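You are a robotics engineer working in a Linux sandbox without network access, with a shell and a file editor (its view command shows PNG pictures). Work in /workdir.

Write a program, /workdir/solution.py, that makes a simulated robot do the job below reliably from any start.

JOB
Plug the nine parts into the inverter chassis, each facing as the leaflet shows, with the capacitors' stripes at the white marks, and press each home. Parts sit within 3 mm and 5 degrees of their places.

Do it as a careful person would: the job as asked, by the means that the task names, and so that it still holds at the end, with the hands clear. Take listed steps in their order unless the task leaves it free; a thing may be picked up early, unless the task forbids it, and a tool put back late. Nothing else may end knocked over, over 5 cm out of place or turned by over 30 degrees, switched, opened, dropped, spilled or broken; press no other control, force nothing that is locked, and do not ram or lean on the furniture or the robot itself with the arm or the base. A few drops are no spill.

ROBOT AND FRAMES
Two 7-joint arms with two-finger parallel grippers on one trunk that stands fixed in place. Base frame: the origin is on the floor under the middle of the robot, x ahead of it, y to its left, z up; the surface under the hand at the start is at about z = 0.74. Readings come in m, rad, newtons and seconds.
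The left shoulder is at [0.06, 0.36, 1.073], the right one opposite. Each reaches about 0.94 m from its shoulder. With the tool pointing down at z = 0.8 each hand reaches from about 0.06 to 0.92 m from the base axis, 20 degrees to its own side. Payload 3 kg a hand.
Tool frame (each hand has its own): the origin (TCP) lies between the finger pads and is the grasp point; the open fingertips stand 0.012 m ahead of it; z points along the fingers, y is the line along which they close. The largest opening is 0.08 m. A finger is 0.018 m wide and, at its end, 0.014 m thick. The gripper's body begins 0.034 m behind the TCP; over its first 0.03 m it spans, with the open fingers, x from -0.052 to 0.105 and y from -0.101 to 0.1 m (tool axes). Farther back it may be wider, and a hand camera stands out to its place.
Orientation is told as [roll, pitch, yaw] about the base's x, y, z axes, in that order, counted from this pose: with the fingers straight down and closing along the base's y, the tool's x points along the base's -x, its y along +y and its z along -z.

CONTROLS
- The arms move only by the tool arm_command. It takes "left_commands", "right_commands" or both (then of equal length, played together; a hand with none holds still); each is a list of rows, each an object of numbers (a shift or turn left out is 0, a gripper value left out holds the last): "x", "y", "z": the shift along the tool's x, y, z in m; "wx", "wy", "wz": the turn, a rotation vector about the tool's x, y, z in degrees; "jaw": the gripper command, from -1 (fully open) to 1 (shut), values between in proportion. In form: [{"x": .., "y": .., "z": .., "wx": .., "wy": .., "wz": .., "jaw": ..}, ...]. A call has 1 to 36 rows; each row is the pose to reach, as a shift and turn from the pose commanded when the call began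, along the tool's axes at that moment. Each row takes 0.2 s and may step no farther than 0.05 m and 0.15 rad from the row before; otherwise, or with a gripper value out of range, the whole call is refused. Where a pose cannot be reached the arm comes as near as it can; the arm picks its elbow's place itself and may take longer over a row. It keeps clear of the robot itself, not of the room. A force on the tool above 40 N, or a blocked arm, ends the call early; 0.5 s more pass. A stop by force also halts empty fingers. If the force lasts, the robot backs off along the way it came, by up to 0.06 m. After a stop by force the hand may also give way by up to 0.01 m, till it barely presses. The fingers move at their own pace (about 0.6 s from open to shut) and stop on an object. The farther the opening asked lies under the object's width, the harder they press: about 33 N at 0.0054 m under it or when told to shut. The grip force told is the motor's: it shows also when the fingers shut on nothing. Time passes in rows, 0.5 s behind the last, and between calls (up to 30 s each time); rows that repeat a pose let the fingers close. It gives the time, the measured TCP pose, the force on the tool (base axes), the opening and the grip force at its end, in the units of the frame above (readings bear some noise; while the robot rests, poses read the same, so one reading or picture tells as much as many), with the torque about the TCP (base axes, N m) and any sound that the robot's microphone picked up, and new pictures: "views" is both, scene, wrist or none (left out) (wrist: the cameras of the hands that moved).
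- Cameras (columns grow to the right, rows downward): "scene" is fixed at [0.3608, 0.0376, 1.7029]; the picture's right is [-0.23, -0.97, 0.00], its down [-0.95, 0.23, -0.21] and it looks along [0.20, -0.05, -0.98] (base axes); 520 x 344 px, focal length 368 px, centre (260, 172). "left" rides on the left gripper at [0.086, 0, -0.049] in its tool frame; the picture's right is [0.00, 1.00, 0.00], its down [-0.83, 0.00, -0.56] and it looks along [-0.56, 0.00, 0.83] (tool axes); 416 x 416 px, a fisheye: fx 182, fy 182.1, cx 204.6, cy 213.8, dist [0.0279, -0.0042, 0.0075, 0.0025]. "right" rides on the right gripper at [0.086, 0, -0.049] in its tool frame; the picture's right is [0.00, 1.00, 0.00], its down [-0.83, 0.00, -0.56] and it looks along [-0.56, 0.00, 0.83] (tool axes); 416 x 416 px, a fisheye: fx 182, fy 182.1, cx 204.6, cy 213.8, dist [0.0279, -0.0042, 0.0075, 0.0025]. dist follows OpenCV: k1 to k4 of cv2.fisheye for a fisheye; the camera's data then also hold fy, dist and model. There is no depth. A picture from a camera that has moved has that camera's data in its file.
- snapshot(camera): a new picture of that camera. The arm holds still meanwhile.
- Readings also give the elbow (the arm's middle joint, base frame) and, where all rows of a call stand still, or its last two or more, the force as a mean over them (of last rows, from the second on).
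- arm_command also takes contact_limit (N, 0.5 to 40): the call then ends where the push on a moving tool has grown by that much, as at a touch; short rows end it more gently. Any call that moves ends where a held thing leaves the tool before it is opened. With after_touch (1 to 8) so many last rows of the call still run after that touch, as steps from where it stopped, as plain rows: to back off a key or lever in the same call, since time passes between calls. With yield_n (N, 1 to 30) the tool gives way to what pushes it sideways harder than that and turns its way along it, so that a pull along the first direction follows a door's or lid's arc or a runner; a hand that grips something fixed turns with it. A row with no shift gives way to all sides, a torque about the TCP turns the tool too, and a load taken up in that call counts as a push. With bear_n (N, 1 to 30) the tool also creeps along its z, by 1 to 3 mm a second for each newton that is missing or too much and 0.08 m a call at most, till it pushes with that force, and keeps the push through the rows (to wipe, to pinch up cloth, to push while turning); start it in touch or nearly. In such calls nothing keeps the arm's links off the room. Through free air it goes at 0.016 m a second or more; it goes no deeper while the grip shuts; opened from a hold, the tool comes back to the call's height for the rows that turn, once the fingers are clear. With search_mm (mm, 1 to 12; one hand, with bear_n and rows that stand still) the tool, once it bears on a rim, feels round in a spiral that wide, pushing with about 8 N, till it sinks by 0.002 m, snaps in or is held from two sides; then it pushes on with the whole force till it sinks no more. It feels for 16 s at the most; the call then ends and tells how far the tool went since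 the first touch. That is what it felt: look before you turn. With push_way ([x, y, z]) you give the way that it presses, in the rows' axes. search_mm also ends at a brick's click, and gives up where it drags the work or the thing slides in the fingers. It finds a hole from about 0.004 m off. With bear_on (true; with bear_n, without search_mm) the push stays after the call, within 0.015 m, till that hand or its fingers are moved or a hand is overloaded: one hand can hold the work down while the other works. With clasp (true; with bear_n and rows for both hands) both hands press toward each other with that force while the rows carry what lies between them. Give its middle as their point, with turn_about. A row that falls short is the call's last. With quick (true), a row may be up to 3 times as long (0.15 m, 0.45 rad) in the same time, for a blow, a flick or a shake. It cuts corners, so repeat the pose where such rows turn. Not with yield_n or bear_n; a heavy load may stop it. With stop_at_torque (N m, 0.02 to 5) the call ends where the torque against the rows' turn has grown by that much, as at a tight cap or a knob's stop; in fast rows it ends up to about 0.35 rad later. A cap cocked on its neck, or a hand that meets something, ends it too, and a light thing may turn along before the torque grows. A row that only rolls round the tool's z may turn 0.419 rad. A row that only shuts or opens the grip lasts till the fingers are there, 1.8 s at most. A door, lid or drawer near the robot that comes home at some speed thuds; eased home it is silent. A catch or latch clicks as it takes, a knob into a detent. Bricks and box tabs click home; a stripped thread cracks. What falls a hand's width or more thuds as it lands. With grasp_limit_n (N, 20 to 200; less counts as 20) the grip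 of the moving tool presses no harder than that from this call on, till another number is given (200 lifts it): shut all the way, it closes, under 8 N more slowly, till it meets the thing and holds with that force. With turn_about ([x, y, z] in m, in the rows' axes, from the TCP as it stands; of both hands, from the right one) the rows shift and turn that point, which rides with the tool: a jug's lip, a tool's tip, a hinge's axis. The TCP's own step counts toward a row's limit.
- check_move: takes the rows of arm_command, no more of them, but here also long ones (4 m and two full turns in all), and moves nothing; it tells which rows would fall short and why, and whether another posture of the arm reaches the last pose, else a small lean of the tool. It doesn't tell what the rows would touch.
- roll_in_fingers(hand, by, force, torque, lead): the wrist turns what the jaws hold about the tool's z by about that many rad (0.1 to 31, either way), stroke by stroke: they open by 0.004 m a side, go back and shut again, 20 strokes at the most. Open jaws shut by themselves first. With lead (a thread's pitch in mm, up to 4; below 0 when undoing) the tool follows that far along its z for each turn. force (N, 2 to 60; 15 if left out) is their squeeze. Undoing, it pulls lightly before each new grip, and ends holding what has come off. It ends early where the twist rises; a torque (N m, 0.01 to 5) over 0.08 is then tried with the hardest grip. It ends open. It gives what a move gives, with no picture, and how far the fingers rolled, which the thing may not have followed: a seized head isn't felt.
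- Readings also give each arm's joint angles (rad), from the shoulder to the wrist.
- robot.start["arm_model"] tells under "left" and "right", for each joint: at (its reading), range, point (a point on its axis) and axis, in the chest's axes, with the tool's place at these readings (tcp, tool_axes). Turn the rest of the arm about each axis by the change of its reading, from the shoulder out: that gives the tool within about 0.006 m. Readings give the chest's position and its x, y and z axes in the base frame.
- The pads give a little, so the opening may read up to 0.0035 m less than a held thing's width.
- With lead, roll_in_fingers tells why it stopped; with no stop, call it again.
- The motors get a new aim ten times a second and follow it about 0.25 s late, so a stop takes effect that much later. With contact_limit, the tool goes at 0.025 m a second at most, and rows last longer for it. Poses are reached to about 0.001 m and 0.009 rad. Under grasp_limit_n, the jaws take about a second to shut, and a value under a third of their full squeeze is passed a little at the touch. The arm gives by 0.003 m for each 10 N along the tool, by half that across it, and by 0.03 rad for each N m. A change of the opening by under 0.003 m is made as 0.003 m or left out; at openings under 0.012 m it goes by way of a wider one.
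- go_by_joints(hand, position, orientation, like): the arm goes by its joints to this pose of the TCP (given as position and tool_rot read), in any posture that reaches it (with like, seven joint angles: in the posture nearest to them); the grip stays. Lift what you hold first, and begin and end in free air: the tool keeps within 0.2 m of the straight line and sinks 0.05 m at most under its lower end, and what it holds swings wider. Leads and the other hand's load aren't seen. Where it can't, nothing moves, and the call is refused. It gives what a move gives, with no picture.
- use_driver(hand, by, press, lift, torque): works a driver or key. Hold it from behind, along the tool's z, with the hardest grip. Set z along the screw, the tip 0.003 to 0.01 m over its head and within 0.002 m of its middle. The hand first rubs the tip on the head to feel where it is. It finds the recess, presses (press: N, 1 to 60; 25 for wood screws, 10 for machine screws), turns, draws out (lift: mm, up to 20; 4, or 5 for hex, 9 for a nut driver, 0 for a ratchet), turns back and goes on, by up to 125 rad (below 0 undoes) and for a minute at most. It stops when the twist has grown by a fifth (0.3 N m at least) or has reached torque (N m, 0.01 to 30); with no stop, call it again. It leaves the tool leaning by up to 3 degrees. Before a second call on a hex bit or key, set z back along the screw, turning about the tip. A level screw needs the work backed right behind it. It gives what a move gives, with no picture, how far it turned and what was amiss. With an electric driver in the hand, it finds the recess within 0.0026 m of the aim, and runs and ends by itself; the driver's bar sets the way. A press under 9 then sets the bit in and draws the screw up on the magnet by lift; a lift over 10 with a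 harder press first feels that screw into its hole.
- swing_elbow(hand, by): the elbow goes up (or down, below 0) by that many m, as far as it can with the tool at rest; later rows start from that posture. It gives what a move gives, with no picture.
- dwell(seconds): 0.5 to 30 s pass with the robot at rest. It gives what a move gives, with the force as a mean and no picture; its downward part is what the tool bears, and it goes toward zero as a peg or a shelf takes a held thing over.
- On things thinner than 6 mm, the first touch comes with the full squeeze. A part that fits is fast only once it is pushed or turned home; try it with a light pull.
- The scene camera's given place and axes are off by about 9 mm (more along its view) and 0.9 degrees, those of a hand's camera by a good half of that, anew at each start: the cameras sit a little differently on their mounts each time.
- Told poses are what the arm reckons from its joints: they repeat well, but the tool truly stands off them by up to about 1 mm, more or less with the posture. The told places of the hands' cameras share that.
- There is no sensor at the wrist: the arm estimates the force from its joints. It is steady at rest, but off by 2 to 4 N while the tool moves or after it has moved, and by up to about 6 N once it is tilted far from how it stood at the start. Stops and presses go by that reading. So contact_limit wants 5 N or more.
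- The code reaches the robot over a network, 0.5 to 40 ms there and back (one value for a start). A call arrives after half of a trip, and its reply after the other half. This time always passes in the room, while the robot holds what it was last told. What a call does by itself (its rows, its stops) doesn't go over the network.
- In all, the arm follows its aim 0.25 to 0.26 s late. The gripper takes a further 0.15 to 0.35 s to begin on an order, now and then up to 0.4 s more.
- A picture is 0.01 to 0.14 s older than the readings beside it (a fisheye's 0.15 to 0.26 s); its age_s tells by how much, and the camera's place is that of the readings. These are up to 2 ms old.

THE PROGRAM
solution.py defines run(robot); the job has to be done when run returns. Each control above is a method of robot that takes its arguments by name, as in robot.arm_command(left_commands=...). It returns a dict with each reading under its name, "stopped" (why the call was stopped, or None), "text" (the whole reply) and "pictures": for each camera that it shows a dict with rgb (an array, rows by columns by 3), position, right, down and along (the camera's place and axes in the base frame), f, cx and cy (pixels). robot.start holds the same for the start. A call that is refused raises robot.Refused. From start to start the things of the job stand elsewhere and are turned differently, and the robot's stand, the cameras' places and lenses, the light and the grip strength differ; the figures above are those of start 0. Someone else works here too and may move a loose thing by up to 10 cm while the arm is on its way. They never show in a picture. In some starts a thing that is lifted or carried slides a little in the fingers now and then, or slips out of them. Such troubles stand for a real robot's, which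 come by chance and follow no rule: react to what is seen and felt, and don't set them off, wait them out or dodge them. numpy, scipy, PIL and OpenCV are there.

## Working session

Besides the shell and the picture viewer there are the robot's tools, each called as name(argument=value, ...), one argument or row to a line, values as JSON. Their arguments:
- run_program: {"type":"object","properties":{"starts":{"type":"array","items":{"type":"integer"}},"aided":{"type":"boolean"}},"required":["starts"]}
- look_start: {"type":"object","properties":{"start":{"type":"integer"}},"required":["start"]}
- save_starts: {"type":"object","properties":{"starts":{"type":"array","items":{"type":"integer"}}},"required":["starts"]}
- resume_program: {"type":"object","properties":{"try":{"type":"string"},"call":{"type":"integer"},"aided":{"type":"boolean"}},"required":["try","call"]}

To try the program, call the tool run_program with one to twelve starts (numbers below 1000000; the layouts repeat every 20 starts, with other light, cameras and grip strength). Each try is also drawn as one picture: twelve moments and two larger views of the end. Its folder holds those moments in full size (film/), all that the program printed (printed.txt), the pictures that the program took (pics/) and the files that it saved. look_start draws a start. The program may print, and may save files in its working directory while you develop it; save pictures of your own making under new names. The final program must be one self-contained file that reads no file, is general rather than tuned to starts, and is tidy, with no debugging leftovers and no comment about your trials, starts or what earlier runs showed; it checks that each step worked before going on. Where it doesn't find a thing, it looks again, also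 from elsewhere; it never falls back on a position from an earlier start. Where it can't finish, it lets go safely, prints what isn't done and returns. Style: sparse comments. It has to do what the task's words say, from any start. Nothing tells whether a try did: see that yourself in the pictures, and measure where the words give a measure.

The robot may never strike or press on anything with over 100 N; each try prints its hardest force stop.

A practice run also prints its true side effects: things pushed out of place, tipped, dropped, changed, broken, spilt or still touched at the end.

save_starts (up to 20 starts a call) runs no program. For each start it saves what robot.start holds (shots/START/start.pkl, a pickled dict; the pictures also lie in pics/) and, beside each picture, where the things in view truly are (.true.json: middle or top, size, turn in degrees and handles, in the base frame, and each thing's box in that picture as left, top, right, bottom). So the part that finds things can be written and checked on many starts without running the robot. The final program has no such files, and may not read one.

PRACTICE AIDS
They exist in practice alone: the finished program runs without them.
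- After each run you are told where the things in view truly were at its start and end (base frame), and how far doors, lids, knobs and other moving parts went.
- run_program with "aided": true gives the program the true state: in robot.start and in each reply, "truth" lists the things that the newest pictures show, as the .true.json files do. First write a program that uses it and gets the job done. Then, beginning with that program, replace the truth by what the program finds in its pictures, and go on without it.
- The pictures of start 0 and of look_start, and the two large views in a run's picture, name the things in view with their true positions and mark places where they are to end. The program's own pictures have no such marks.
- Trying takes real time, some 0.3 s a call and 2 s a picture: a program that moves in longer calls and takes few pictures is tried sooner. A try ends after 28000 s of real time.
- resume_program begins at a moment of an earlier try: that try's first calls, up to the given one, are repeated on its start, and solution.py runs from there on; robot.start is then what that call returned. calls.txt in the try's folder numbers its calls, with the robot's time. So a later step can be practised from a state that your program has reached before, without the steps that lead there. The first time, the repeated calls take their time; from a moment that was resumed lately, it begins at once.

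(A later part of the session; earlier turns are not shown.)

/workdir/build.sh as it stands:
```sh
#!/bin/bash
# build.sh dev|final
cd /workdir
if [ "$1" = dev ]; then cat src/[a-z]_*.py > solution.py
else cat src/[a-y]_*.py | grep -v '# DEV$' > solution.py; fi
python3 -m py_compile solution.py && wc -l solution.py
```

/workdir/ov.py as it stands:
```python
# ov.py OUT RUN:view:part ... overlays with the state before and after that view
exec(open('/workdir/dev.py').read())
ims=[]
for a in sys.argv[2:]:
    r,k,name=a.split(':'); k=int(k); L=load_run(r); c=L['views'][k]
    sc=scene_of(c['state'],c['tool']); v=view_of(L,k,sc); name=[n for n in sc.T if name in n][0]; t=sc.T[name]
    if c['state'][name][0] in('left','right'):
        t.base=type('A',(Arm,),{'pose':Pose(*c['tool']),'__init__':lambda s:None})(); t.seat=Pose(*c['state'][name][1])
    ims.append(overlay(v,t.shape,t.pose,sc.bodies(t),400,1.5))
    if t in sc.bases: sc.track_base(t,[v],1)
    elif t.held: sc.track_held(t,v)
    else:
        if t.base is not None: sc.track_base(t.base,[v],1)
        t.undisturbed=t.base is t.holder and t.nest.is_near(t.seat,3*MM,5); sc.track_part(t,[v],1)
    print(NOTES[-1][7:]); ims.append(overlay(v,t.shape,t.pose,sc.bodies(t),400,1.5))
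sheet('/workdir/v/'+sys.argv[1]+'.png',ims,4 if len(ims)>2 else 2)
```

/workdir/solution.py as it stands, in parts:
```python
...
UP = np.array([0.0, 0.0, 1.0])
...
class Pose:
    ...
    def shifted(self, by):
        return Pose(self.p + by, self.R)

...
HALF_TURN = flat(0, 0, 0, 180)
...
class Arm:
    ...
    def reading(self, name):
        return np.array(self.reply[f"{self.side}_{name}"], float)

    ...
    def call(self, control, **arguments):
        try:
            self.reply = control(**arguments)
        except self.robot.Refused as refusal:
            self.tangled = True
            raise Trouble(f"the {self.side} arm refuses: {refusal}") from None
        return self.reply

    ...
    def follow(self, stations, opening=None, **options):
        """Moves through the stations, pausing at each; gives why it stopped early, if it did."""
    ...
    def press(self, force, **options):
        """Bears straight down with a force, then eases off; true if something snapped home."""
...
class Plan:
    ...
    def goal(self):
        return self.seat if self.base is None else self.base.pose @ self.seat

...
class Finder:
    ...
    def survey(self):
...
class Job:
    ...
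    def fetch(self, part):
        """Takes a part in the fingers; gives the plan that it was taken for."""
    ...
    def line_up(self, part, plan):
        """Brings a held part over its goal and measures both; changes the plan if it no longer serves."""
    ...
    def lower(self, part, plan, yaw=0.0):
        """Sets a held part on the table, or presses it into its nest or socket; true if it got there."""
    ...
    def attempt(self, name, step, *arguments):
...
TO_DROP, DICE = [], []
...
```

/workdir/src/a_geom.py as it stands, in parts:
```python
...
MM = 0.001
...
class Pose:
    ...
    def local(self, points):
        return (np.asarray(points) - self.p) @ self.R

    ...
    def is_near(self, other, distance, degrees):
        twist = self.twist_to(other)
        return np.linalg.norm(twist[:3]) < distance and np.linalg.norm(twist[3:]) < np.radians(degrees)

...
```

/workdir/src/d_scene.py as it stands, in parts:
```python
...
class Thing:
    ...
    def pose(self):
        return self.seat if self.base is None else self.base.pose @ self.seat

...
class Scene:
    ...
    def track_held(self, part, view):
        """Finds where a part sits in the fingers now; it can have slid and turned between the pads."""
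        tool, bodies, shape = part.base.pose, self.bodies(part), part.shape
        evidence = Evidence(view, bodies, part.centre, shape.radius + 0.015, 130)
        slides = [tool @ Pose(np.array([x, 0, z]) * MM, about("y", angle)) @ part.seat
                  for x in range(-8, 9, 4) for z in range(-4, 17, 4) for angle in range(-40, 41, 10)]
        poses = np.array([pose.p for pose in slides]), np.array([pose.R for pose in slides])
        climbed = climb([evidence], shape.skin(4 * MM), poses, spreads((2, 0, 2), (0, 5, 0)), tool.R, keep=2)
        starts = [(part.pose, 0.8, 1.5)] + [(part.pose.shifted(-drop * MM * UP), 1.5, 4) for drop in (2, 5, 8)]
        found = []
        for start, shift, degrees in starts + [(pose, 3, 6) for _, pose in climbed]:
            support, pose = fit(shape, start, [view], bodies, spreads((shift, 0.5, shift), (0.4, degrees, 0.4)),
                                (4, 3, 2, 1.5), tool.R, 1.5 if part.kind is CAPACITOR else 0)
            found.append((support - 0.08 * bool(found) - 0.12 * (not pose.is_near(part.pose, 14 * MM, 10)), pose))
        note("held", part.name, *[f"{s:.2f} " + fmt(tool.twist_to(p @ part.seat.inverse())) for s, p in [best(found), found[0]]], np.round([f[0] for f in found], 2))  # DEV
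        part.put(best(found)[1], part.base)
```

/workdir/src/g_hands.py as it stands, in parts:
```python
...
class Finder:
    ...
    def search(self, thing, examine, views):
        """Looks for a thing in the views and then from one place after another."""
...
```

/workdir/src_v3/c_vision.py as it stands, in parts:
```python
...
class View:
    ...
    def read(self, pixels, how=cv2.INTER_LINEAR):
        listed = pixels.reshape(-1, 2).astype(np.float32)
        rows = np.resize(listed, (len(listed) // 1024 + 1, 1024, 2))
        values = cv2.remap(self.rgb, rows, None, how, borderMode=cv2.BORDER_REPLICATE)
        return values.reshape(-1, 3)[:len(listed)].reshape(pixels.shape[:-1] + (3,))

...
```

```bash
cd /workdir; grep -v " match \| ink \| seeds \| nest " runs/020_start68/notes.txt | sed -n '1,75p' | cut -c8-190
```

```text
v6 calibrate 0.78 [0.82, 0.78, 0.74, 0.76, 0.78] [-3.5 0.8 1.2 | 0.04 -0.22 -0.17] [0.5163, -0.011, 0.7807] 123.64 0.57
v11 calibrate 0.78 [0.79, 0.79, 0.76, 0.76, 0.75] [-3.9 6.1 3.2 | -0.95 0.62 0.01] [0.5157, -0.0115, 0.7807] 123.96 0.72
v14 track capacitor tray 0.74 1.00 [1.7 -0.0 0.7 | -0.17 -0.15 -0.47] 
v17 track module tray 0.73 0.36 [-2.0 1.6 0.5 | 0.09 -0.05 -0.04] 
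v20 track green terminal block 0.84 0.99 [0.0 -0.0 -0.0 | 0.01 -0.02 -0.09] 
v20 found green terminal block [0.5436, 0.3027, 0.7563] -10.00 90.48
v23 track control module 0.82 0.91 [-0.0 -0.0 0.0 | -0.12 0.03 0.03] 
v23 found control module [0.5529, -0.2046, 0.7553] -87.88 0.52
v23 plan fuse left 3.72 [-0.0003, 0.0, 0.0095] 5.15 5.01 13.20 23.20 chassis [0.5609, -0.0679, 0.7924] [0.0, -0.0, 1.0] 
v23 check 13 every row is in reach
v24 track capacitor tray 0.67 1.00 [-0.4 -0.0 0.8 | -0.03 -0.11 -0.15] 
v24 track fuse 0.89 0.83 [1.1 -0.5 -0.0 | -0.01 0.15 0.02] 
v24 grip 12.60 [-0.5 -0.2 0.0 | 0.11 -0.08 0.01] [0.3, 1.3, -0.9]
v25 track chassis 0.81 0.81 [0.1 -0.4 0.5 | -0.11 0.06 -0.43] 
v25 held fuse 0.85 [0.4 0.5 1.2 | -0.02 -0.24 0.09] 0.85 [0.4 0.5 1.2 | -0.02 -0.24 0.09] [0.85, 0.77, 0.76, 0.32, 0.21, 0.21]
v25 miss [-0.8 -0.6 0.3 | 0.11 -0.29 0.28]
v25 press 30 182.30 snap [0.3, 2.1, 1.7] stopped in row 6 (left hand): it sank and bears again, or is held from two sides; the commanded pose is now the measured one
v25 plug fuse True [-0.1 -0.3 -1.2 | -0.19 -0.00 0.15]
v26 track chassis 0.82 0.80 [0.5 -0.5 0.0 | -0.10 0.02 -0.20] 
v26 track fuse 0.79 0.98 [-0.2 0.0 0.3 | 0.02 0.90 0.32] 
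v26 plan green terminal block right 15.44 [-0.0155, 0.0, 0.0226] 60.62 29.98 16.00 26.00 chassis [0.608, -0.0555, 0.7815] [-0.0, -0.0, 1.0] 
v26 check 17 every row is in reach
v27 track capacitor tray 0.82 0.99 [2.4 0.0 -1.0 | -0.04 -0.07 0.40] 
v27 track green terminal block 0.92 0.97 [0.1 -0.2 -0.7 | 0.11 -0.38 0.10] 
v27 grip 15.30 [0.6 0.4 0.7 | 0.02 0.16 -0.25] [-1.6, 0.0, -1.7]
v28 track chassis 0.46 0.13 [0.1 2.1 -2.5 | -0.20 -0.03 0.64] 
v28 TROUBLE green terminal block the chassis isn't where it was
v31 track chassis 0.81 0.69 [-1.7 1.8 -2.2 | 0.03 0.05 0.40] 
v31 track module tray 0.79 0.99 [1.4 0.3 -1.2 | 0.06 -0.06 -0.11] 
v31 plan green terminal block right 8.71 [-0.0156, 0.0, 0.0217] 0.37 29.84 15.30 25.30 None [0.358, -0.15, 0.74] [0.0, 0.0, 1.0] 
v31 check 9 every row is in reach
v32 held green terminal block 0.87 [1.8 0.1 1.4 | 0.02 -1.07 -0.00] 0.87 [1.8 0.1 1.4 | 0.02 -1.07 -0.00] [0.87, 0.81, 0.81, 0.13, 0.68, 0.3]
v33 track green terminal block 0.84 0.85 [-1.7 -0.1 -0.7 | 0.42 -0.63 -0.24] 
v33 plan green terminal block left 1.42 [-0.0, 0.0, 0.025] 0.64 0.06 16.00 26.00 chassis [0.6077, -0.0572, 0.7793] [-0.0, 0.0, 1.0] 
v33 check 7 every row is in reach
v34 track green terminal block 0.81 0.92 [3.1 -1.7 -0.4 | -0.19 0.35 -0.04] 
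v34 plan green terminal block right 1.39 [-0.0, 0.0, 0.025] 0.24 0.06 16.00 26.00 chassis [0.6077, -0.0572, 0.7793] [-0.0, 0.0, 1.0] 
v34 check 9 every row is in reach
v35 track green terminal block 0.90 0.90 [-1.7 1.3 -0.2 | -0.34 -0.32 0.31] 
v35 grip 15.30 [0.8 -0.7 0.3 | 0.29 0.35 0.25] [-1.7, -0.4, -1.9]
v36 track chassis 0.69 0.49 [-0.3 -0.1 -1.7 | -0.16 -0.00 -0.11] 
v36 held green terminal block 0.67 [-10.0 0.6 5.9 | 0.15 -4.35 0.02] 0.65 [0.1 0.2 0.1 | 0.04 -0.27 -0.02] [0.65, 0.57, 0.31, 0.18, 0.05, 0.67]
v37 track chassis 0.64 0.64 [-0.4 -0.2 -1.6 | -0.10 0.05 0.05] 
v37 held green terminal block 0.70 [-0.3 0.1 0.1 | 0.02 1.04 0.03] 0.70 [-0.3 0.1 0.1 | 0.02 1.04 0.03] [0.7, 0.62, 0.22, 0.19, 0.64, 0.14]
v37 press 30 291.30 None [-3.0, -0.3, -3.8] stopped in row 6 (right hand): it sank and bears again, or is held from two sides; the commanded pose is now the measured one
v37 plug green terminal block False [0.3 3.0 1.3 | -1.09 -1.43 0.84]
v38 track chassis 0.65 0.52 [0.2 0.3 -1.7 | -0.17 0.01 -0.25] 
v38 held green terminal block 0.69 [0.3 -0.2 -0.2 | -0.05 -0.54 0.02] 0.69 [0.3 -0.2 -0.2 | -0.05 -0.54 0.02] [0.69, 0.61, 0.15, 0.28, 0.61, -0.0]
v38 press 30 304.40 None [-4.4, 1.0, 5.5] stopped in row 6 (right hand): it sank and bears again, or is held from two sides; the commanded pose is now the measured one
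v38 plug green terminal block False [-2.5 5.9 1.2 | 0.07 -1.63 1.30]
v38 TROUBLE green terminal block it goes in without a snap, so it seems to be the wrong way round
v41 track chassis 0.80 0.70 [0.6 -0.6 -2.1 | -0.10 0.06 -0.55] 
v41 track module tray 0.76 1.00 [0.1 -1.4 -1.6 | 0.07 -0.10 -0.35] 
v41 plan green terminal block right 0.69 [0.0103, 0.0006, 0.0314] 0.32 4.14 15.30 25.30 chassis [0.6074, -0.0583, 0.7795] [-0.0, -0.0, 1.0] 
v41 check 3 every row is in reach
v42 track chassis 0.81 0.80 [-0.5 0.8 -1.8 | -0.07 0.14 0.47] 
v42 held green terminal block 0.79 [-0.1 -0.0 -0.5 | 0.02 -0.20 -0.01] 0.79 [-0.1 -0.0 -0.5 | 0.02 -0.20 -0.01] [0.79, 0.72, 0.32, 0.28, 0.69, 0.11]
v42 press 30 337.30 None [-3.7, 0.9, -0.9] stopped in row 6 (right hand): it sank and bears again, or is held from two sides; the commanded pose is now the measured one
v42 plug green terminal block False [-3.1 5.5 2.0 | -0.30 0.94 -0.73]
v43 track chassis 0.81 0.80 [-0.1 0.6 -1.6 | -0.05 0.11 -0.26] 
v43 held green terminal block 0.82 [-0.0 -0.3 -0.4 | -0.07 -0.28 -0.02] 0.82 [-0.0 -0.3 -0.4 | -0.07 -0.28 -0.02] [0.82, 0.74, 0.33, 0.24, 0.73, 0.2]
v43 press 30 349.20 None [-2.9, 0.9, 0.5] stopped in row 6 (right hand): it sank and bears again, or is held from two sides; the commanded pose is now the measured one
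v43 plug green terminal block False [-1.7 -0.9 1.5 | 0.01 -0.24 0.54]
v44 track chassis 0.81 0.77 [0.1 -0.2 -2.0 | -0.02 0.10 -0.01] 
v44 held green terminal block 0.79 [0.6 0.4 0.1 | 0.13 -0.81 -0.02] 0.79 [0.6 0.4 0.1 | 0.13 -0.81 -0.02] [0.79, 0.71, 0.24, 0.3, 0.67, 0.27]
v44 press 30 360.00 None [-3.5, 1.7, -1.0] stopped in row 6 (right hand): it sank and bears again, or is held from two sides; the commanded pose is now the measured one
v44 plug green terminal block False [-1.3 -1.9 2.3 | 0.77 0.72 3.16]
v45 track chassis 0.81 0.79 [0.1 -0.1 -1.6 | -0.07 0.10 0.10] 
v45 held green terminal block 0.79 [0.0 0.2 -0.4 | 0.08 -0.19 -0.02] 0.79 [0.0 0.2 -0.4 | 0.08 -0.19 -0.02] [0.79, 0.73, 0.25, 0.28, 0.72, 0.18]
v45 press 30 371.70 None [-2.7, -0.8, -0.1] stopped in row 6 (right hand): it sank and bears again, or is held from two sides; the commanded pose is now the measured one
v45 plug green terminal block False [-0.3 -2.1 1.7 | 0.64 -0.04 -2.54]
v45 plan green terminal block right 13.82 [0.0099, 0.0009, 0.03] 5.62 5.69 15.30 25.30 None [0.358, -0.154, 0.74] [0.0, 0.0, 1.0] 
v45 check 7 every row is in reach
v46 held green terminal block 0.75 [7.5 -0.9 -2.1 | -0.04 2.76 -0.08] 0.31 [0.1 0.3 -0.2 | 0.12 -0.28 0.03] [0.31, 0.6, 0.66, 0.4, 0.75, 0.23]
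v47 held green terminal block 0.84 [-0.1 0.2 -0.0 | 0.06 0.05 0.04] 0.84 [-0.1 0.2 -0.0 | 0.06 0.05 0.04] [0.84, 0.76, 0.25, 0.27, 0.76, 0.29]
```

View /workdir/runs/020_start68/film.png

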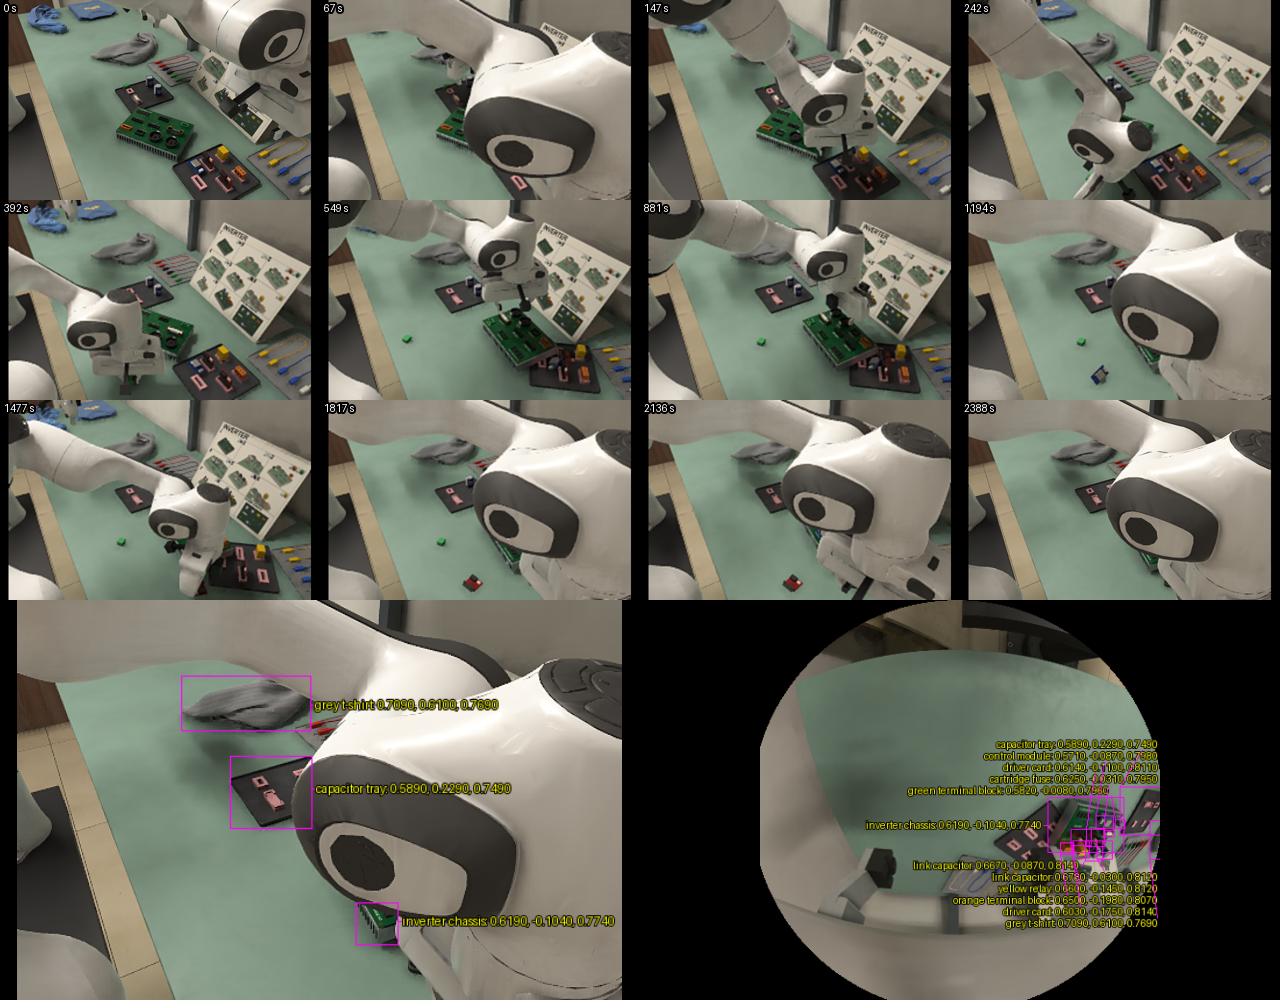

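```bash
cd /workdir; grep -v " match \| ink \| seeds \| nest " runs/020_start68/notes.txt | sed -n '76,125p' | cut -c8-190
```

```text
v48 track green terminal block 0.83 0.93 [0.5 0.5 -0.2 | 0.60 -0.43 0.13] 
v48 plan green terminal block right 1.35 [-0.0003, 0.0, 0.025] 5.28 4.90 16.00 26.00 chassis [0.607, -0.0587, 0.7801] [-0.0, -0.0, 1.0] 
v48 check 9 every row is in reach
v49 track green terminal block 0.81 0.91 [-0.1 0.3 -0.1 | 0.50 0.29 -0.07] 
v49 grip 15.30 [0.1 0.5 0.1 | -0.16 0.02 -0.28] [-1.1, 0.7, -1.2]
v50 track chassis 0.80 0.79 [-0.1 0.1 -2.1 | -0.06 0.07 0.08] 
v50 held green terminal block 0.72 [-0.4 -0.1 0.3 | 0.06 0.87 -0.05] 0.72 [-0.4 -0.1 0.3 | 0.06 0.87 -0.05] [0.72, 0.67, 0.22, 0.32, 0.12, 0.61]
v50 press 30 409.50 None [-0.3, 1.3, -3.3] stopped in row 6 (right hand): it sank and bears again, or is held from two sides; the commanded pose is now the measured one
v50 plug green terminal block False [0.7 -1.2 0.0 | 0.12 0.30 -0.10]
v51 track chassis 0.26 0.70 [-0.3 -0.5 -1.4 | 0.05 0.00 -0.56] 
v51 TROUBLE green terminal block the chassis isn't where it was
v54 track chassis 0.14 0.19 [-0.2 -0.2 -0.4 | 0.05 -0.02 -0.25] 
v54 track module tray 0.21 0.50 [0.5 1.2 -0.8 | -0.02 -0.01 0.81] 
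v57 track chassis 0.61 0.83 [0.5 0.1 3.4 | 0.43 -1.72 -0.17] 
v60 track module tray 0.74 0.28 [-6.4 -3.0 -1.7 | -0.01 -0.14 -3.73] other
v60 plan green terminal block right 0.82 [0.0002, -0.0001, 0.0252] 0.11 5.88 15.30 25.30 chassis [0.5915, -0.0304, 0.7818] [0.0, 0.0, 1.0] 
v60 check 7 every row is in reach
v61 track chassis 0.46 0.86 [-0.2 0.1 0.5 | 0.20 0.17 -0.22] 
v61 held green terminal block 0.49 [-3.3 0.3 3.9 | 0.06 12.21 0.01] 0.40 [-0.2 0.2 0.6 | 0.04 0.75 0.04] [0.4, 0.49, 0.12, 0.34, 0.28, 0.28]
v62 track chassis 0.40 0.90 [-0.0 0.3 0.8 | 0.27 -0.04 -0.03] 
v62 held green terminal block 0.84 [0.4 -0.3 0.0 | -0.03 0.74 -0.02] 0.84 [0.4 -0.3 0.0 | -0.03 0.74 -0.02] [0.84, 0.76, 0.38, 0.21, 0.41, 0.77]
v62 press 30 471.50 None [-2.9, 1.8, -1.5] stopped in row 6 (right hand): it sank and bears again, or is held from two sides; the commanded pose is now the measured one
v62 plug green terminal block False [-1.5 -0.9 -3.3 | 1.02 -1.78 -0.06]
v63 track chassis 0.18 0.96 [1.2 0.1 1.0 | -0.03 -0.03 0.83] 
v63 TROUBLE green terminal block the chassis isn't where it was
v66 track chassis 0.69 0.82 [-2.0 -23.2 3.2 | 1.13 -1.56 -18.97] other
v66 plan green terminal block right 0.71 [0.0037, -0.0001, 0.0286] 0.17 7.56 15.30 25.30 chassis [0.6073, -0.0237, 0.7813] [0.0, 0.0, 1.0] 
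v66 check 8 every row is in reach
v67 track chassis 0.45 0.88 [-0.1 -0.2 2.3 | 0.60 -0.13 -0.19] 
v67 held green terminal block 0.79 [0.3 -0.1 -0.5 | 0.31 -0.11 -0.19] 0.79 [0.3 -0.1 -0.5 | 0.31 -0.11 -0.19] [0.79, 0.45, 0.35, 0.25, 0.28, 0.27]
v67 press 30 507.20 None [-2.9, 1.4, -0.2] stopped in row 6 (right hand): it sank and bears again, or is held from two sides; the commanded pose is now the measured one
v67 plug green terminal block False [-1.8 0.0 -3.9 | 1.19 -1.36 -0.35]
v68 track chassis 0.17 0.96 [-0.2 -1.3 1.5 | -0.01 -0.01 -0.60] 
v68 TROUBLE green terminal block the chassis isn't where it was
v69 miss [-0.5 -0.7 0.1 | 1.03 -0.10 -1.29]
v70 TROUBLE green terminal block the right arm stopped in row 11 (right hand): the held thing left the tool; the commanded pose is now the measured one
v70 EVENT dropped green terminal block [0.6082, -0.0225, 0.8856]
v73 track chassis 0.15 0.11 [0.4 0.1 -0.4 | 0.04 -0.06 -0.03] 
v76 track chassis 0.73 0.87 [-1.4 -0.8 4.4 | 1.68 -1.79 -0.12] 
v79 track green terminal block 0.20 0.85 [-0.1 0.5 -0.2 | 1.76 0.02 0.28] 
v82 track green terminal block 0.23 0.88 [-0.0 -0.1 0.2 | 0.98 -1.63 -2.08] 
v85 track green terminal block 0.21 0.75 [-0.1 0.1 0.3 | 0.55 1.07 0.37] 
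v88 track green terminal block 0.24 0.89 [-0.1 -0.0 -0.0 | -0.19 0.35 0.46] 
v91 track green terminal block 0.19 0.73 [-1.2 -0.2 -0.0 | -0.26 1.54 0.09] 
v94 track control module 0.17 0.53 [-0.1 -0.3 -0.3 | 0.40 -0.90 -1.09] 
v97 track control module 0.17 0.89 [-0.1 -0.1 0.3 | -1.54 0.59 0.98] 
v100 track control module 0.30 0.99 [0.5 -0.2 0.0 | -0.89 -0.80 -0.29] 
v103 track control module 0.13 0.97 [-0.2 0.2 0.3 | 0.71 0.47 -0.53] 
v106 track control module 0.15 0.98 [0.2 -0.6 0.8 | -1.02 1.01 1.21] 
v112 track green terminal block 0.83 0.98 [0.0 -0.0 0.0 | -0.08 -0.01 0.05] 
```

```bash
cd /workdir
python3 - <<'EOF'
import glob,re,numpy as np
n=0
for f in sorted(glob.glob('/workdir/runs/0[12][0-9]_*/notes.txt')):
    if f.split('/')[-2][:3] in('010','011','012','013'): continue
    lines=open(f).read().splitlines()
    for i,l in enumerate(lines):
        if ' held ' in l and 'TROUBLE' not in l:
            n+=1
            x=[float(v) for v in re.findall(r'-?\d+\.\d+',l[l.index('held'):])]
            if np.hypot(x[1],x[3])>2.2 or abs(x[5])>4:
                name=re.search(r'held ([a-z ]+) ',l).group(1)
                pl=[m for m in lines[:i] if ' plan ' in m][-1]; lean=re.search(r'\] (\S+) (\S+)',pl).groups()
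                nx=next((m for m in lines[i+1:i+7] if ' plug ' in m),'')
                print(f.split('/')[-2][:3]+f.split('/')[-2][-2:],l.split()[1],name[:8].ljust(8),'%.2f/%.2f'%(x[0],x[7]),'x%5.1f z%5.1f r%5.1f'%(x[1],x[3],x[5]),'lean',*(round(float(v)) for v in lean),nx[nx.find('True') if 'True' in nx else nx.find('False'):][:22] if nx else '')
print(n)
EOF
OMP_NUM_THREADS=1 python3 ov.py a 020_start68:36:green 020_start68:46:green 020_start68:50:green 020_start68:28:chassis
```

```text
v-1 held green terminal block 0.67 [-10.0 0.6 5.9 | 0.15 -4.35 0.02] 0.65 [0.1 0.2 0.1 | 0.04 -0.26 -0.02] [0.65, 0.57, 0.29, 0.18, 0.05, 0.67]
v-1 held green terminal block 0.75 [7.5 -0.9 -2.1 | -0.04 2.76 -0.08] 0.31 [0.1 0.3 -0.2 | 0.12 -0.28 0.03] [0.31, 0.6, 0.66, 0.4, 0.75, 0.23]
v-1 held green terminal block 0.71 [-0.4 -0.1 0.3 | 0.06 0.87 -0.05] 0.71 [-0.4 -0.1 0.3 | 0.06 0.87 -0.05] [0.71, 0.67, 0.21, 0.32, 0.11, 0.65]
v-1 track chassis 0.46 0.13 [0.1 2.1 -2.5 | -0.20 -0.03 0.64] Traceback (most recent call last):
  File "<stdin>", line 10, in <module>
IndexError: list index out of range
```

View /workdir/v/a.png

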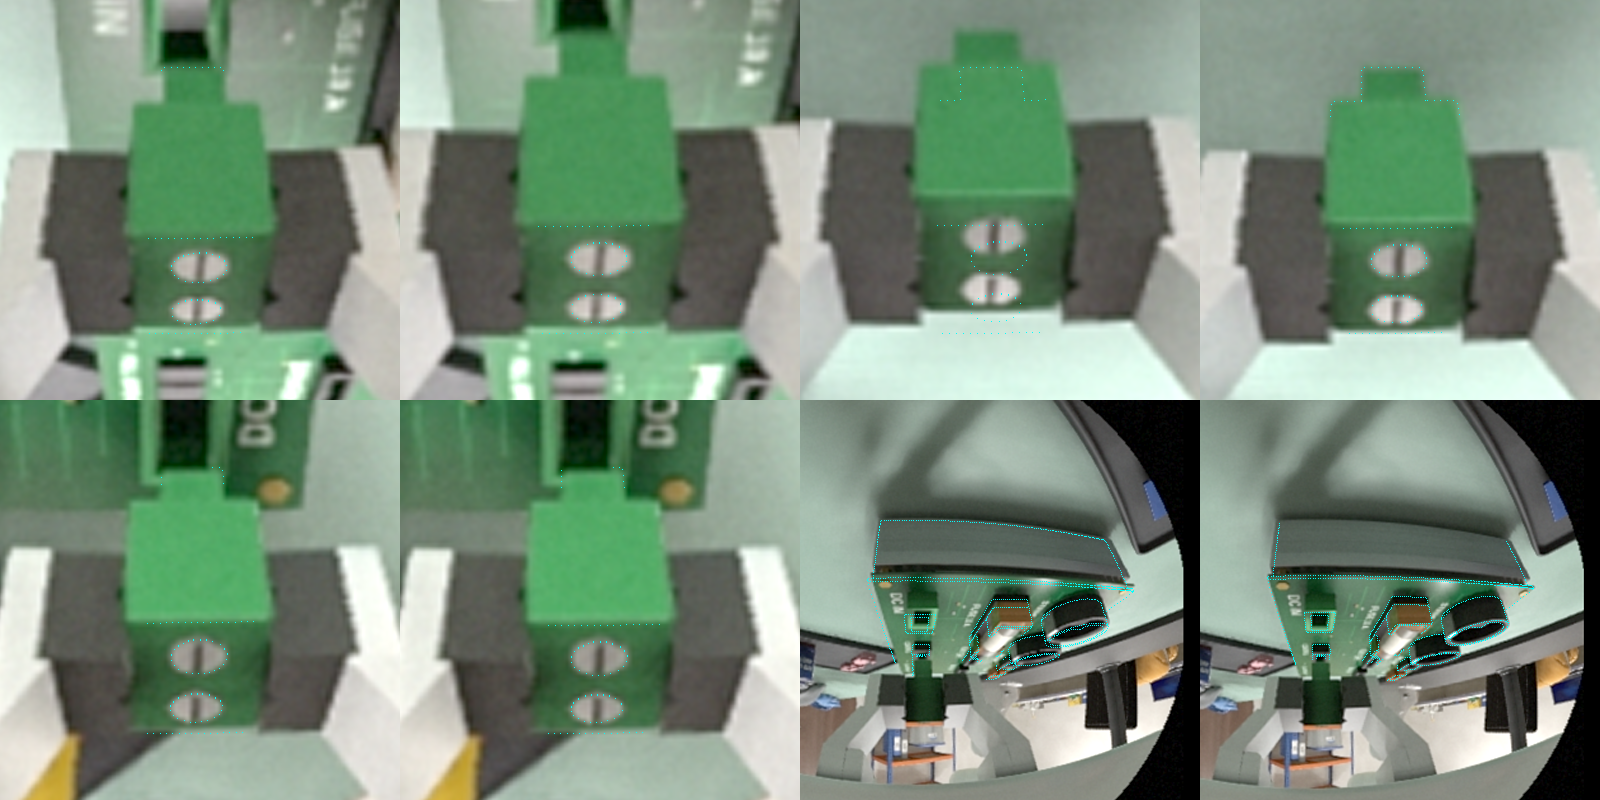

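```bash
cd /workdir && cat > heldstat.py <<'EOF'
import glob,re,sys,numpy as np
n=0; big=[]
for f in sorted(sum((glob.glob(f'/workdir/runs/{r}*/notes.txt') for r in sys.argv[1:]),[])):
    lines=open(f).read().splitlines()
    for i,l in enumerate(lines):
        if l.split()[2]=='held':
            n+=1
            x=[float(v) for v in re.findall(r'-?\d+\.\d+',l[l.index('held'):])]
            if np.hypot(x[1],x[3])>2.5 or abs(x[5])>4.5:
                name=re.search(r'held ([a-z ]+) ',l).group(1)
                pl=[m for m in lines[:i] if m.split()[2]=='plan'][-1]; lean=re.search(r'\] (\S+) (\S+)',pl).groups()
                nx=next((m for m in lines[i+1:i+7] if m.split()[2]=='plug'),'')
                print(f.split('/')[-2][1:3]+'_'+f.split('/')[-2][-2:],l.split()[1],name[:8].ljust(8),'%.2f/%.2f'%(x[0],x[7]),'x%5.1f z%5.1f r%5.1f'%(x[1],x[3],x[5]),'lean',*(round(float(v)) for v in lean),nx[nx.find('True') if 'True' in nx else nx.find('False'):][:20] if nx else '')
print(n)
EOF
python3 heldstat.py 014 015 016 017 020 | grep -v "^17_66\|^20_68 v[6-9]\|^20_68 v[0-9][0-9][0-9]"
```

```text
14_41 v38 orange t 0.60/0.56 x -4.3 z  4.3 r  4.8 lean 15 15 True [0.6 -1.5 -1.7 
15_42 v43 second d 0.51/0.48 x  0.9 z  4.5 r -1.2 lean 0 0 True [0.4 0.2 0.3 | 
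15_49 v37 first dr 0.56/0.46 x  0.6 z  4.4 r -0.6 lean 0 0 True [-0.3 0.0 0.5 |
15_50 v31 orange t 0.71/0.39 x -0.6 z  3.5 r  1.1 lean 15 15 True [-0.1 -0.1 0.2 
15_54 v49 second d 0.65/0.50 x  0.6 z  4.6 r -0.2 lean 0 0 True [1.2 -0.7 0.2 |
16_64 v25 green te 0.77/0.38 x -0.3 z  5.7 r  1.2 lean 2 0 True [-0.6 0.0 -0.4 
16_64 v36 orange t 0.74/0.19 x -1.3 z  7.7 r  2.5 lean 2 11 
16_77 v50 second d 0.75/0.65 x -0.4 z  6.9 r  0.3 lean 0 0 True [-0.4 -0.1 -0.2
16_77 v67 first ca 0.32/0.21 x -3.1 z  1.4 r  2.4 lean 34 41 
16_77 v68 first ca 0.32/0.30 x  8.8 z -7.9 r-31.6 lean 40 33 
17_60 v38 orange t 0.76/0.30 x -0.3 z  3.0 r  1.3 lean 0 0 True [0.0 0.0 0.4 | 
17_60 v58 first dr 0.69/0.19 x  1.0 z  7.7 r 31.7 lean 32 25 True [-0.1 3.0 0.4 |
17_61 v86 first ca 0.37/0.27 x  7.4 z -4.7 r -1.6 lean 45 45 False [-0.7 -4.5 8.6
17_61 v91 first ca 0.77/0.19 x -6.3 z  0.8 r -3.9 lean 43 27 
17_63 v41 orange t 0.65/0.56 x  1.6 z -2.1 r -4.0 lean 6 5 
17_65 v65 control  0.73/0.65 x -0.6 z  3.7 r  8.5 lean 15 48 
17_67 v35 control  0.65/0.47 x -0.4 z  3.2 r -0.6 lean 0 0 True [-0.8 -0.2 -0.9
17_69 v41 control  0.70/0.17 x  0.3 z  4.7 r  1.4 lean 1 0 True [-0.8 0.2 -0.7 
17_74 v94 relay    0.91/0.91 x -0.2 z  0.0 r  5.7 lean 6 5 
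20_68 v36 green te 0.67/0.65 x-10.0 z  5.9 r -4.3 lean 0 0 False [0.3 3.0 1.3 |
20_68 v46 green te 0.75/0.31 x  7.5 z -2.1 r  2.8 lean 6 6 
455
```

```bash
cd /workdir && python3 - <<'EOF'
p='/workdir/src/d_scene.py'; s=open(p).read()
old='''            found.append((support - 0.08 * bool(found) - 0.12 * (not pose.is_near(part.pose, 14 * MM, 10)), pose))
'''
new='''            aside = np.linalg.norm((pose(part.pose.local(tool.p)) - tool.p)[:2]) / MM
            doubt = 0.08 * bool(found) + 0.12 * (not pose.is_near(part.pose, 14 * MM, 10))
            found.append((support - doubt - np.clip(0.04 * (aside - 2), 0, 0.25), pose))
'''
assert old in s
s=s.replace(old,new).replace('''it can have slid and turned between the pads."""''','''it may have turned between the pads, or slid, mostly down."""')
open(p,'w').write(s)
EOF''','''''') if False else s.replace(old,new)
s=s.replace('"""Finds where a part sits in the fingers now; it can have slid and turned between the pads."""','"""Finds where a part sits in the fingers now; it can have turned between the pads or slid, mostly down."""')
open(p,'w').write(s)
EOF
grep -n "aside" src/d_scene.py
```

```text
322:            aside = np.linalg.norm((pose(part.pose.local(tool.p)) - tool.p)[:2]) / MM
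324:            found.append((support - doubt - np.clip(0.04 * (aside - 2), 0, 0.25), pose))
```

```bash
cd /workdir && sed -n '/def track_held/,$p' src/d_scene.py | cut -c1-170; ./build.sh dev && cat >> solution.py <<'EOF'


def _work(self):
    TO_DROP.clear()
    self.finder.survey()
    robot = self.hands.robot

    def state(tag, arm, part, plan):
        r = arm.call(robot.dwell, seconds=1.0)
        f = arm.reading("wrist_force")
        t = [x for x in robot.snapshot(camera=arm.side)["truth"] if "chassis" in x["name"]]
        z = plan.goal.local(part.pose.p)[2] * 1000
        print(f"  {tag} z {z:.1f} f {f.tolist()} w {arm.width*1000:.1f} ch {t and (t[0].get('centre'), t[0].get('yaw_deg', t[0].get('turn')))} {r.get('heard')}")
        return t and t[0]["centre"][2]

    for k, flip in ((1, True), (2, True), (6, True), (4, False)):
        part = self.scene.parts[k]
        if flip:
            part.seat = part.seat @ HALF_TURN
        plan = self.line_up(part, self.fetch(part))
        arm = part.base
        state("air", arm, part, plan)
        print(part.name, "flip", flip, "snap", self.lower(part, plan))
        z0 = state("down", arm, part, plan)
        start = arm.pose
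        for n in range(1, 6):
            stop = arm.follow([start.shifted(n * 2.5 * MM * UP)])
            z = state(f"up {stop}", arm, part, plan)
            if z and z0 and z - z0 > 0.0025:
                break
        arm.follow([start], contact_limit=10)
        print("again snap", arm.press(30, search_mm=2))
        state("end", arm, part, plan)
        self.attempt(part.name, self.release, part, plan)


Job.work = _work
EOF
```

```text
    def track_held(self, part, view):
        """Finds where a part sits in the fingers now; it can have turned between the pads or slid, mostly down."""
        tool, bodies, shape = part.base.pose, self.bodies(part), part.shape
        evidence = Evidence(view, bodies, part.centre, shape.radius + 0.015, 130)
        slides = [tool @ Pose(np.array([x, 0, z]) * MM, about("y", angle)) @ part.seat
                  for x in range(-8, 9, 4) for z in range(-4, 17, 4) for angle in range(-40, 41, 10)]
        poses = np.array([pose.p for pose in slides]), np.array([pose.R for pose in slides])
        climbed = climb([evidence], shape.skin(4 * MM), poses, spreads((2, 0, 2), (0, 5, 0)), tool.R, keep=2)
        starts = [(part.pose, 0.8, 1.5)] + [(part.pose.shifted(-drop * MM * UP), 1.5, 4) for drop in (2, 5, 8)]
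        found = []
        for start, shift, degrees in starts + [(pose, 3, 6) for _, pose in climbed]:
            support, pose = fit(shape, start, [view], bodies, spreads((shift, 0.5, shift), (0.4, degrees, 0.4)),
                                (4, 3, 2, 1.5), tool.R, 1.5 if part.kind is CAPACITOR else 0)
            aside = np.linalg.norm((pose(part.pose.local(tool.p)) - tool.p)[:2]) / MM
            doubt = 0.08 * bool(found) + 0.12 * (not pose.is_near(part.pose, 14 * MM, 10))
            found.append((support - doubt - np.clip(0.04 * (aside - 2), 0, 0.25), pose))
        note("held", part.name, *[f"{s:.2f} " + fmt(tool.twist_to(p @ part.seat.inverse())) for s, p in [best(found), found[0]]], np.round([f[0] for f in found], 2))  # D
        part.put(best(found)[1], part.base)
1883 solution.py
```

run_program(
  starts=[64],
  aided=true,
)

```text
start 64: the program ran to its end; ended at 361 s after 177 calls; force stops 0; side effects: none; picture: runs/021_start64/film.png
truly, at the start (base frame, m): inverter chassis middle [0.53, 0.144, 0.768], turned 13.0 degrees; link capacitor middle [0.637, 0.43, 0.772], turned -82.0 degrees; link capacitor middle [0.648, 0.355, 0.772], turned -82.0 degrees; green terminal block middle [0.581, 0.433, 0.759], turned 173.0 degrees; cartridge fuse middle [0.551, 0.35, 0.76], turned -82.0 degrees; yellow relay middle [0.642, -0.063, 0.767], turned -91.0 degrees; orange terminal block middle [0.64, -0.143, 0.761], turned -91.0 degrees; driver card middle [0.582, -0.061, 0.77], turned -91.0 degrees; driver card middle [0.58, -0.141, 0.77], turned -91.0 degrees; control module middle [0.521, -0.1, 0.759], turned -91.0 degrees; module tray middle [0.581, -0.101, 0.747], turned -91.0 degrees; capacitor tray middle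 [0.593, 0.386, 0.749], turned -82.0 degrees; yellow banana plug middle [0.772, -0.156, 0.751], turned -90.0 degrees; yellow banana plug middle [0.772, -0.116, 0.751], turned -90.0 degrees; blue banana plug middle [0.772, -0.192, 0.751], turned -90.0 degrees; blue banana plug middle [0.772, -0.232, 0.751], turned -90.0 degrees
truly, at the end (base frame, m): inverter chassis middle [0.529, 0.146, 0.768], turned 14.0 degrees; link capacitor middle [0.637, 0.43, 0.772], turned -82.0 degrees; link capacitor middle [0.648, 0.355, 0.772], turned -82.0 degrees; green terminal block middle [0.456, 0.074, 0.795], turned -166.0 degrees; cartridge fuse middle [0.551, 0.35, 0.76], turned -82.0 degrees; yellow relay middle [0.55, 0.201, 0.802], turned -164.0 degrees; orange terminal block middle [0.603, 0.214, 0.795], turned -167.0 degrees; driver card middle [0.537, 0.145, 0.805], turned 15.0 degrees; driver card middle [0.58, -0.141, 0.77], turned -91.0 degrees; control module middle [0.521, -0.1, 0.759], turned -91.0 degrees; capacitor tray middle [0.593, 0.386, 0.749], turned -82.0 degrees
  air z 27.3 f [0.2, 2.2, 1.7] w 15.4 ch ([0.53, 0.144, 0.768], None) None
green terminal block flip True snap False
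  down z 0.3 f [1.0, 2.2, 1.9] w 15.4 ch ([0.53, 0.144, 0.768], None) None
  up None z 0.3 f [1.7, 1.5, -4.9] w 15.4 ch ([0.53, 0.144, 0.768], None) None
  up None z 4.7 f [2.1, 2.8, -7.6] w 15.4 ch ([0.53, 0.145, 0.77], None) None
  up None z 8.1 f [4.1, 3.7, -9.5] w 15.4 ch ([0.53, 0.145, 0.772], None) None
again snap False
  end z 0.3 f [1.3, -1.4, 0.6] w 15.4 ch ([0.529, 0.144, 0.768], None) None
  air z 28.3 f [2.7, 0.1, 1.1] w 31.8 ch ([0.529, 0.144, 0.768], None) None
orange terminal block flip True snap False
  down z 0.8 f [2.9, -1.4, 1.3] w 31.8 ch ([0.529, 0.144, 0.768], None) None
  up None z 0.8 f [2.9, 0.0, -5.8] w 31.8 ch ([0.529, 0.144, 0.768], None) None
  up None z 5.0 f [1.6, -1.6, -7.2] w 31.8 ch ([0.529, 0.143, 0.77], None) None
  up None z 8.2 f [-0.3, -1.4, -8.1] w 31.8 ch ([0.529, 0.144, 0.772], None) None
again snap False
  end z 0.1 f [7.8, 0.9, 0.0] w 31.9 ch ([0.529, 0.145, 0.768], None) None
  air z 27.4 f [1.0, 0.1, 0.7] w 28.6 ch ([0.529, 0.145, 0.768], None) None
relay flip True snap True
  down z 0.6 f [1.0, 0.6, 1.7] w 28.6 ch ([0.529, 0.145, 0.768], None) None
  up None z 0.6 f [0.9, 0.4, -5.2] w 28.6 ch ([0.529, 0.145, 0.768], None) None
  up None z 5.1 f [-1.7, -2.6, -10.3] w 28.6 ch ([0.529, 0.145, 0.77], None) None
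  up None z 7.9 f [-1.0, -3.6, -10.3] w 28.6 ch ([0.529, 0.145, 0.771], None) None
again snap False
  end z 0.5 f [2.8, -1.2, 0.5] w 28.6 ch ([0.529, 0.146, 0.768], None) None
  air z 28.0 f [0.6, -1.0, 2.2] w 10.5 ch ([0.529, 0.146, 0.768], None) None
first driver card flip False snap True
  down z 0.3 f [0.6, -1.5, 2.6] w 10.5 ch ([0.529, 0.146, 0.768], None) None
  up None z 0.3 f [0.9, -1.3, -4.2] w 10.5 ch ([0.529, 0.146, 0.768], None) None
  up None z 7.6 f [1.5, -0.7, 0.5] w 10.5 ch ([0.529, 0.146, 0.768], None) None
  up None z 7.6 f [1.5, -0.6, 0.5] w 10.5 ch ([0.529, 0.146, 0.768], None) None
  up None z 10.0 f [1.1, -1.3, -0.3] w 10.5 ch ([0.529, 0.146, 0.768], None) None
  up None z 13.3 f [0.5, -1.1, -0.8] w 10.5 ch ([0.529, 0.146, 0.768], None) None
again snap True
  end z 0.2 f [1.3, -0.3, 1.5] w 10.5 ch ([0.529, 0.146, 0.768], None) None
Not done: fuse, control module, second driver card, first capacitor, second capacitor
```

```bash
cd /workdir
grep -n "EVENT\|TROUBLE\|found" runs/020_start66/notes.txt | cut -c1-170 | head -40; python3 - <<'EOF'
import re,collections
L=open('/workdir/runs/020_start66/notes.txt').read().splitlines()
i=[k for k,l in enumerate(L) if 'sabotage second' in l][0]
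c=0
for l in L[i:]:
    if ('track second' in l or 'seeds second' in l):
        print(l[7:200]); c+=1
        if c>14: break
EOF
```

```text
26:  24.4 v25 found green terminal block [0.507, 0.235, 0.7491] 79.94 90.17
35:  34.7 v28 found control module [0.546, -0.2426, 0.7567] -74.23 42.73
86:  51.3 v41 EVENT sabotage first driver card 1.00 [0.6634, 0.0315, 0.8326]
87:  51.3 v41 TROUBLE first driver card sabotage
88:  51.3 v41 EVENT dropped first driver card [0.6648, 0.031, 0.8301]
477: 441.5 v203 TROUBLE first driver card the first driver card isn't in sight
862: 755.3 v362 TROUBLE first driver card the first driver card isn't in sight
1255:1065.0 v524 TROUBLE first driver card the first driver card isn't in sight
1639:1375.2 v680 TROUBLE first driver card the first driver card isn't in sight
1999:1665.9 v830 TROUBLE first driver card the first driver card isn't in sight
2381:2011.3 v989 TROUBLE first driver card the first driver card isn't in sight
2431:2048.8 v1008 EVENT sabotage second driver card 0.00 [0.6225, -0.2261, 0.8296]
2432:2048.8 v1008 TROUBLE second driver card sabotage
2433:2048.8 v1008 EVENT dropped second driver card [0.6343, -0.1685, 0.8304]
2443:2057.7 v1014 found first driver card [0.6542, -0.2133, 0.7561] -84.44 70.17
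2827:2445.1 v1173 TROUBLE second driver card the second driver card isn't in sight
3222:2810.1 v1335 TROUBLE second driver card the second driver card isn't in sight
3616:3207.6 v1497 TROUBLE second driver card the second driver card isn't in sight
4010:3565.8 v1659 TROUBLE second driver card the second driver card isn't in sight
4389:3928.3 v1815 TROUBLE second driver card the second driver card isn't in sight
4779:4269.1 v1977 TROUBLE second driver card the second driver card isn't in sight
4826:4306.2 v1996 EVENT sabotage relay 0.23 [0.6839, -0.1089, 0.849]
4827:4306.3 v1996 TROUBLE relay sabotage
4828:4306.3 v1996 EVENT dropped relay [0.699, -0.0519, 0.8482]
4886:4356.2 v2017 found relay [0.589, -0.2595, 0.7567] -85.08 89.58
5294:4682.8 v2179 TROUBLE second driver card the second driver card isn't in sight
5513:4862.8 v2276 TROUBLE second driver card the right arm doesn't reach its aim
5514:4862.8 v2276 EVENT giving up second driver card
v1014 seeds second driver card [[0.6343, -0.1685, 0.8304], [0.286, -0.574, 0.768], [0.262, 0.054, 0.768], [0.266, -0.546, 0.768], [0.222, 0.522, 0.8089]]
v1017 track second driver card 0.19 0.68 [0.3 -0.1 0.7 | -1.75 0.01 -0.37] 
v1017 seeds second driver card [[0.6343, -0.1685, 0.8304], [0.246, 0.002, 0.768], [0.222, 0.314, 0.7952], [0.242, 0.462, 0.7505], [0.234, 0.402, 0.7826]]
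v1020 track second driver card 0.15 0.99 [-0.8 0.4 0.7 | -0.64 0.29 -1.34] 
v1020 seeds second driver card [[0.6343, -0.1685, 0.8304], [0.242, -0.026, 0.768], [0.258, 0.238, 0.768], [0.254, 0.294, 0.768]]
v1023 track second driver card 0.18 0.99 [0.5 0.4 0.3 | -1.44 0.67 -2.91] 
v1023 seeds second driver card [[0.6343, -0.1685, 0.8304], [0.258, 0.242, 0.768], [0.254, 0.314, 0.768], [0.194, 0.002, 0.8373]]
v1026 track second driver card 0.12 0.96 [1.1 0.4 0.6 | 1.75 -1.42 0.65] 
v1026 seeds second driver card [[0.6343, -0.1685, 0.8304], [0.246, -0.034, 0.768], [0.254, 0.262, 0.768], [0.254, 0.314, 0.768]]
v1029 track second driver card 0.17 0.99 [-0.1 -0.3 -0.4 | 0.10 -0.26 0.20] 
v1029 seeds second driver card [[0.6343, -0.1685, 0.8304], [0.246, -0.066, 0.768], [0.254, 0.218, 0.768], [0.254, 0.29, 0.768]]
v1032 seeds second driver card [[0.6343, -0.1685, 0.8304], [0.806, 0.41, 0.7685], [0.278, 0.41, 0.748], [0.246, 0.458, 0.748], [0.214, 0.426, 0.768]]
v1035 track second driver card 0.21 0.96 [0.6 -0.0 -0.2 | 0.46 1.07 -1.00] 
v1035 seeds second driver card [[0.6343, -0.1685, 0.8304], [0.262, 0.558, 0.768], [0.246, 0.514, 0.787], [0.262, 0.33, 0.768], [0.19, 0.494, 0.7902]]
v1038 track second driver card 0.17 0.99 [0.0 0.2 0.2 | 0.19 -0.18 -0.40] 
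```

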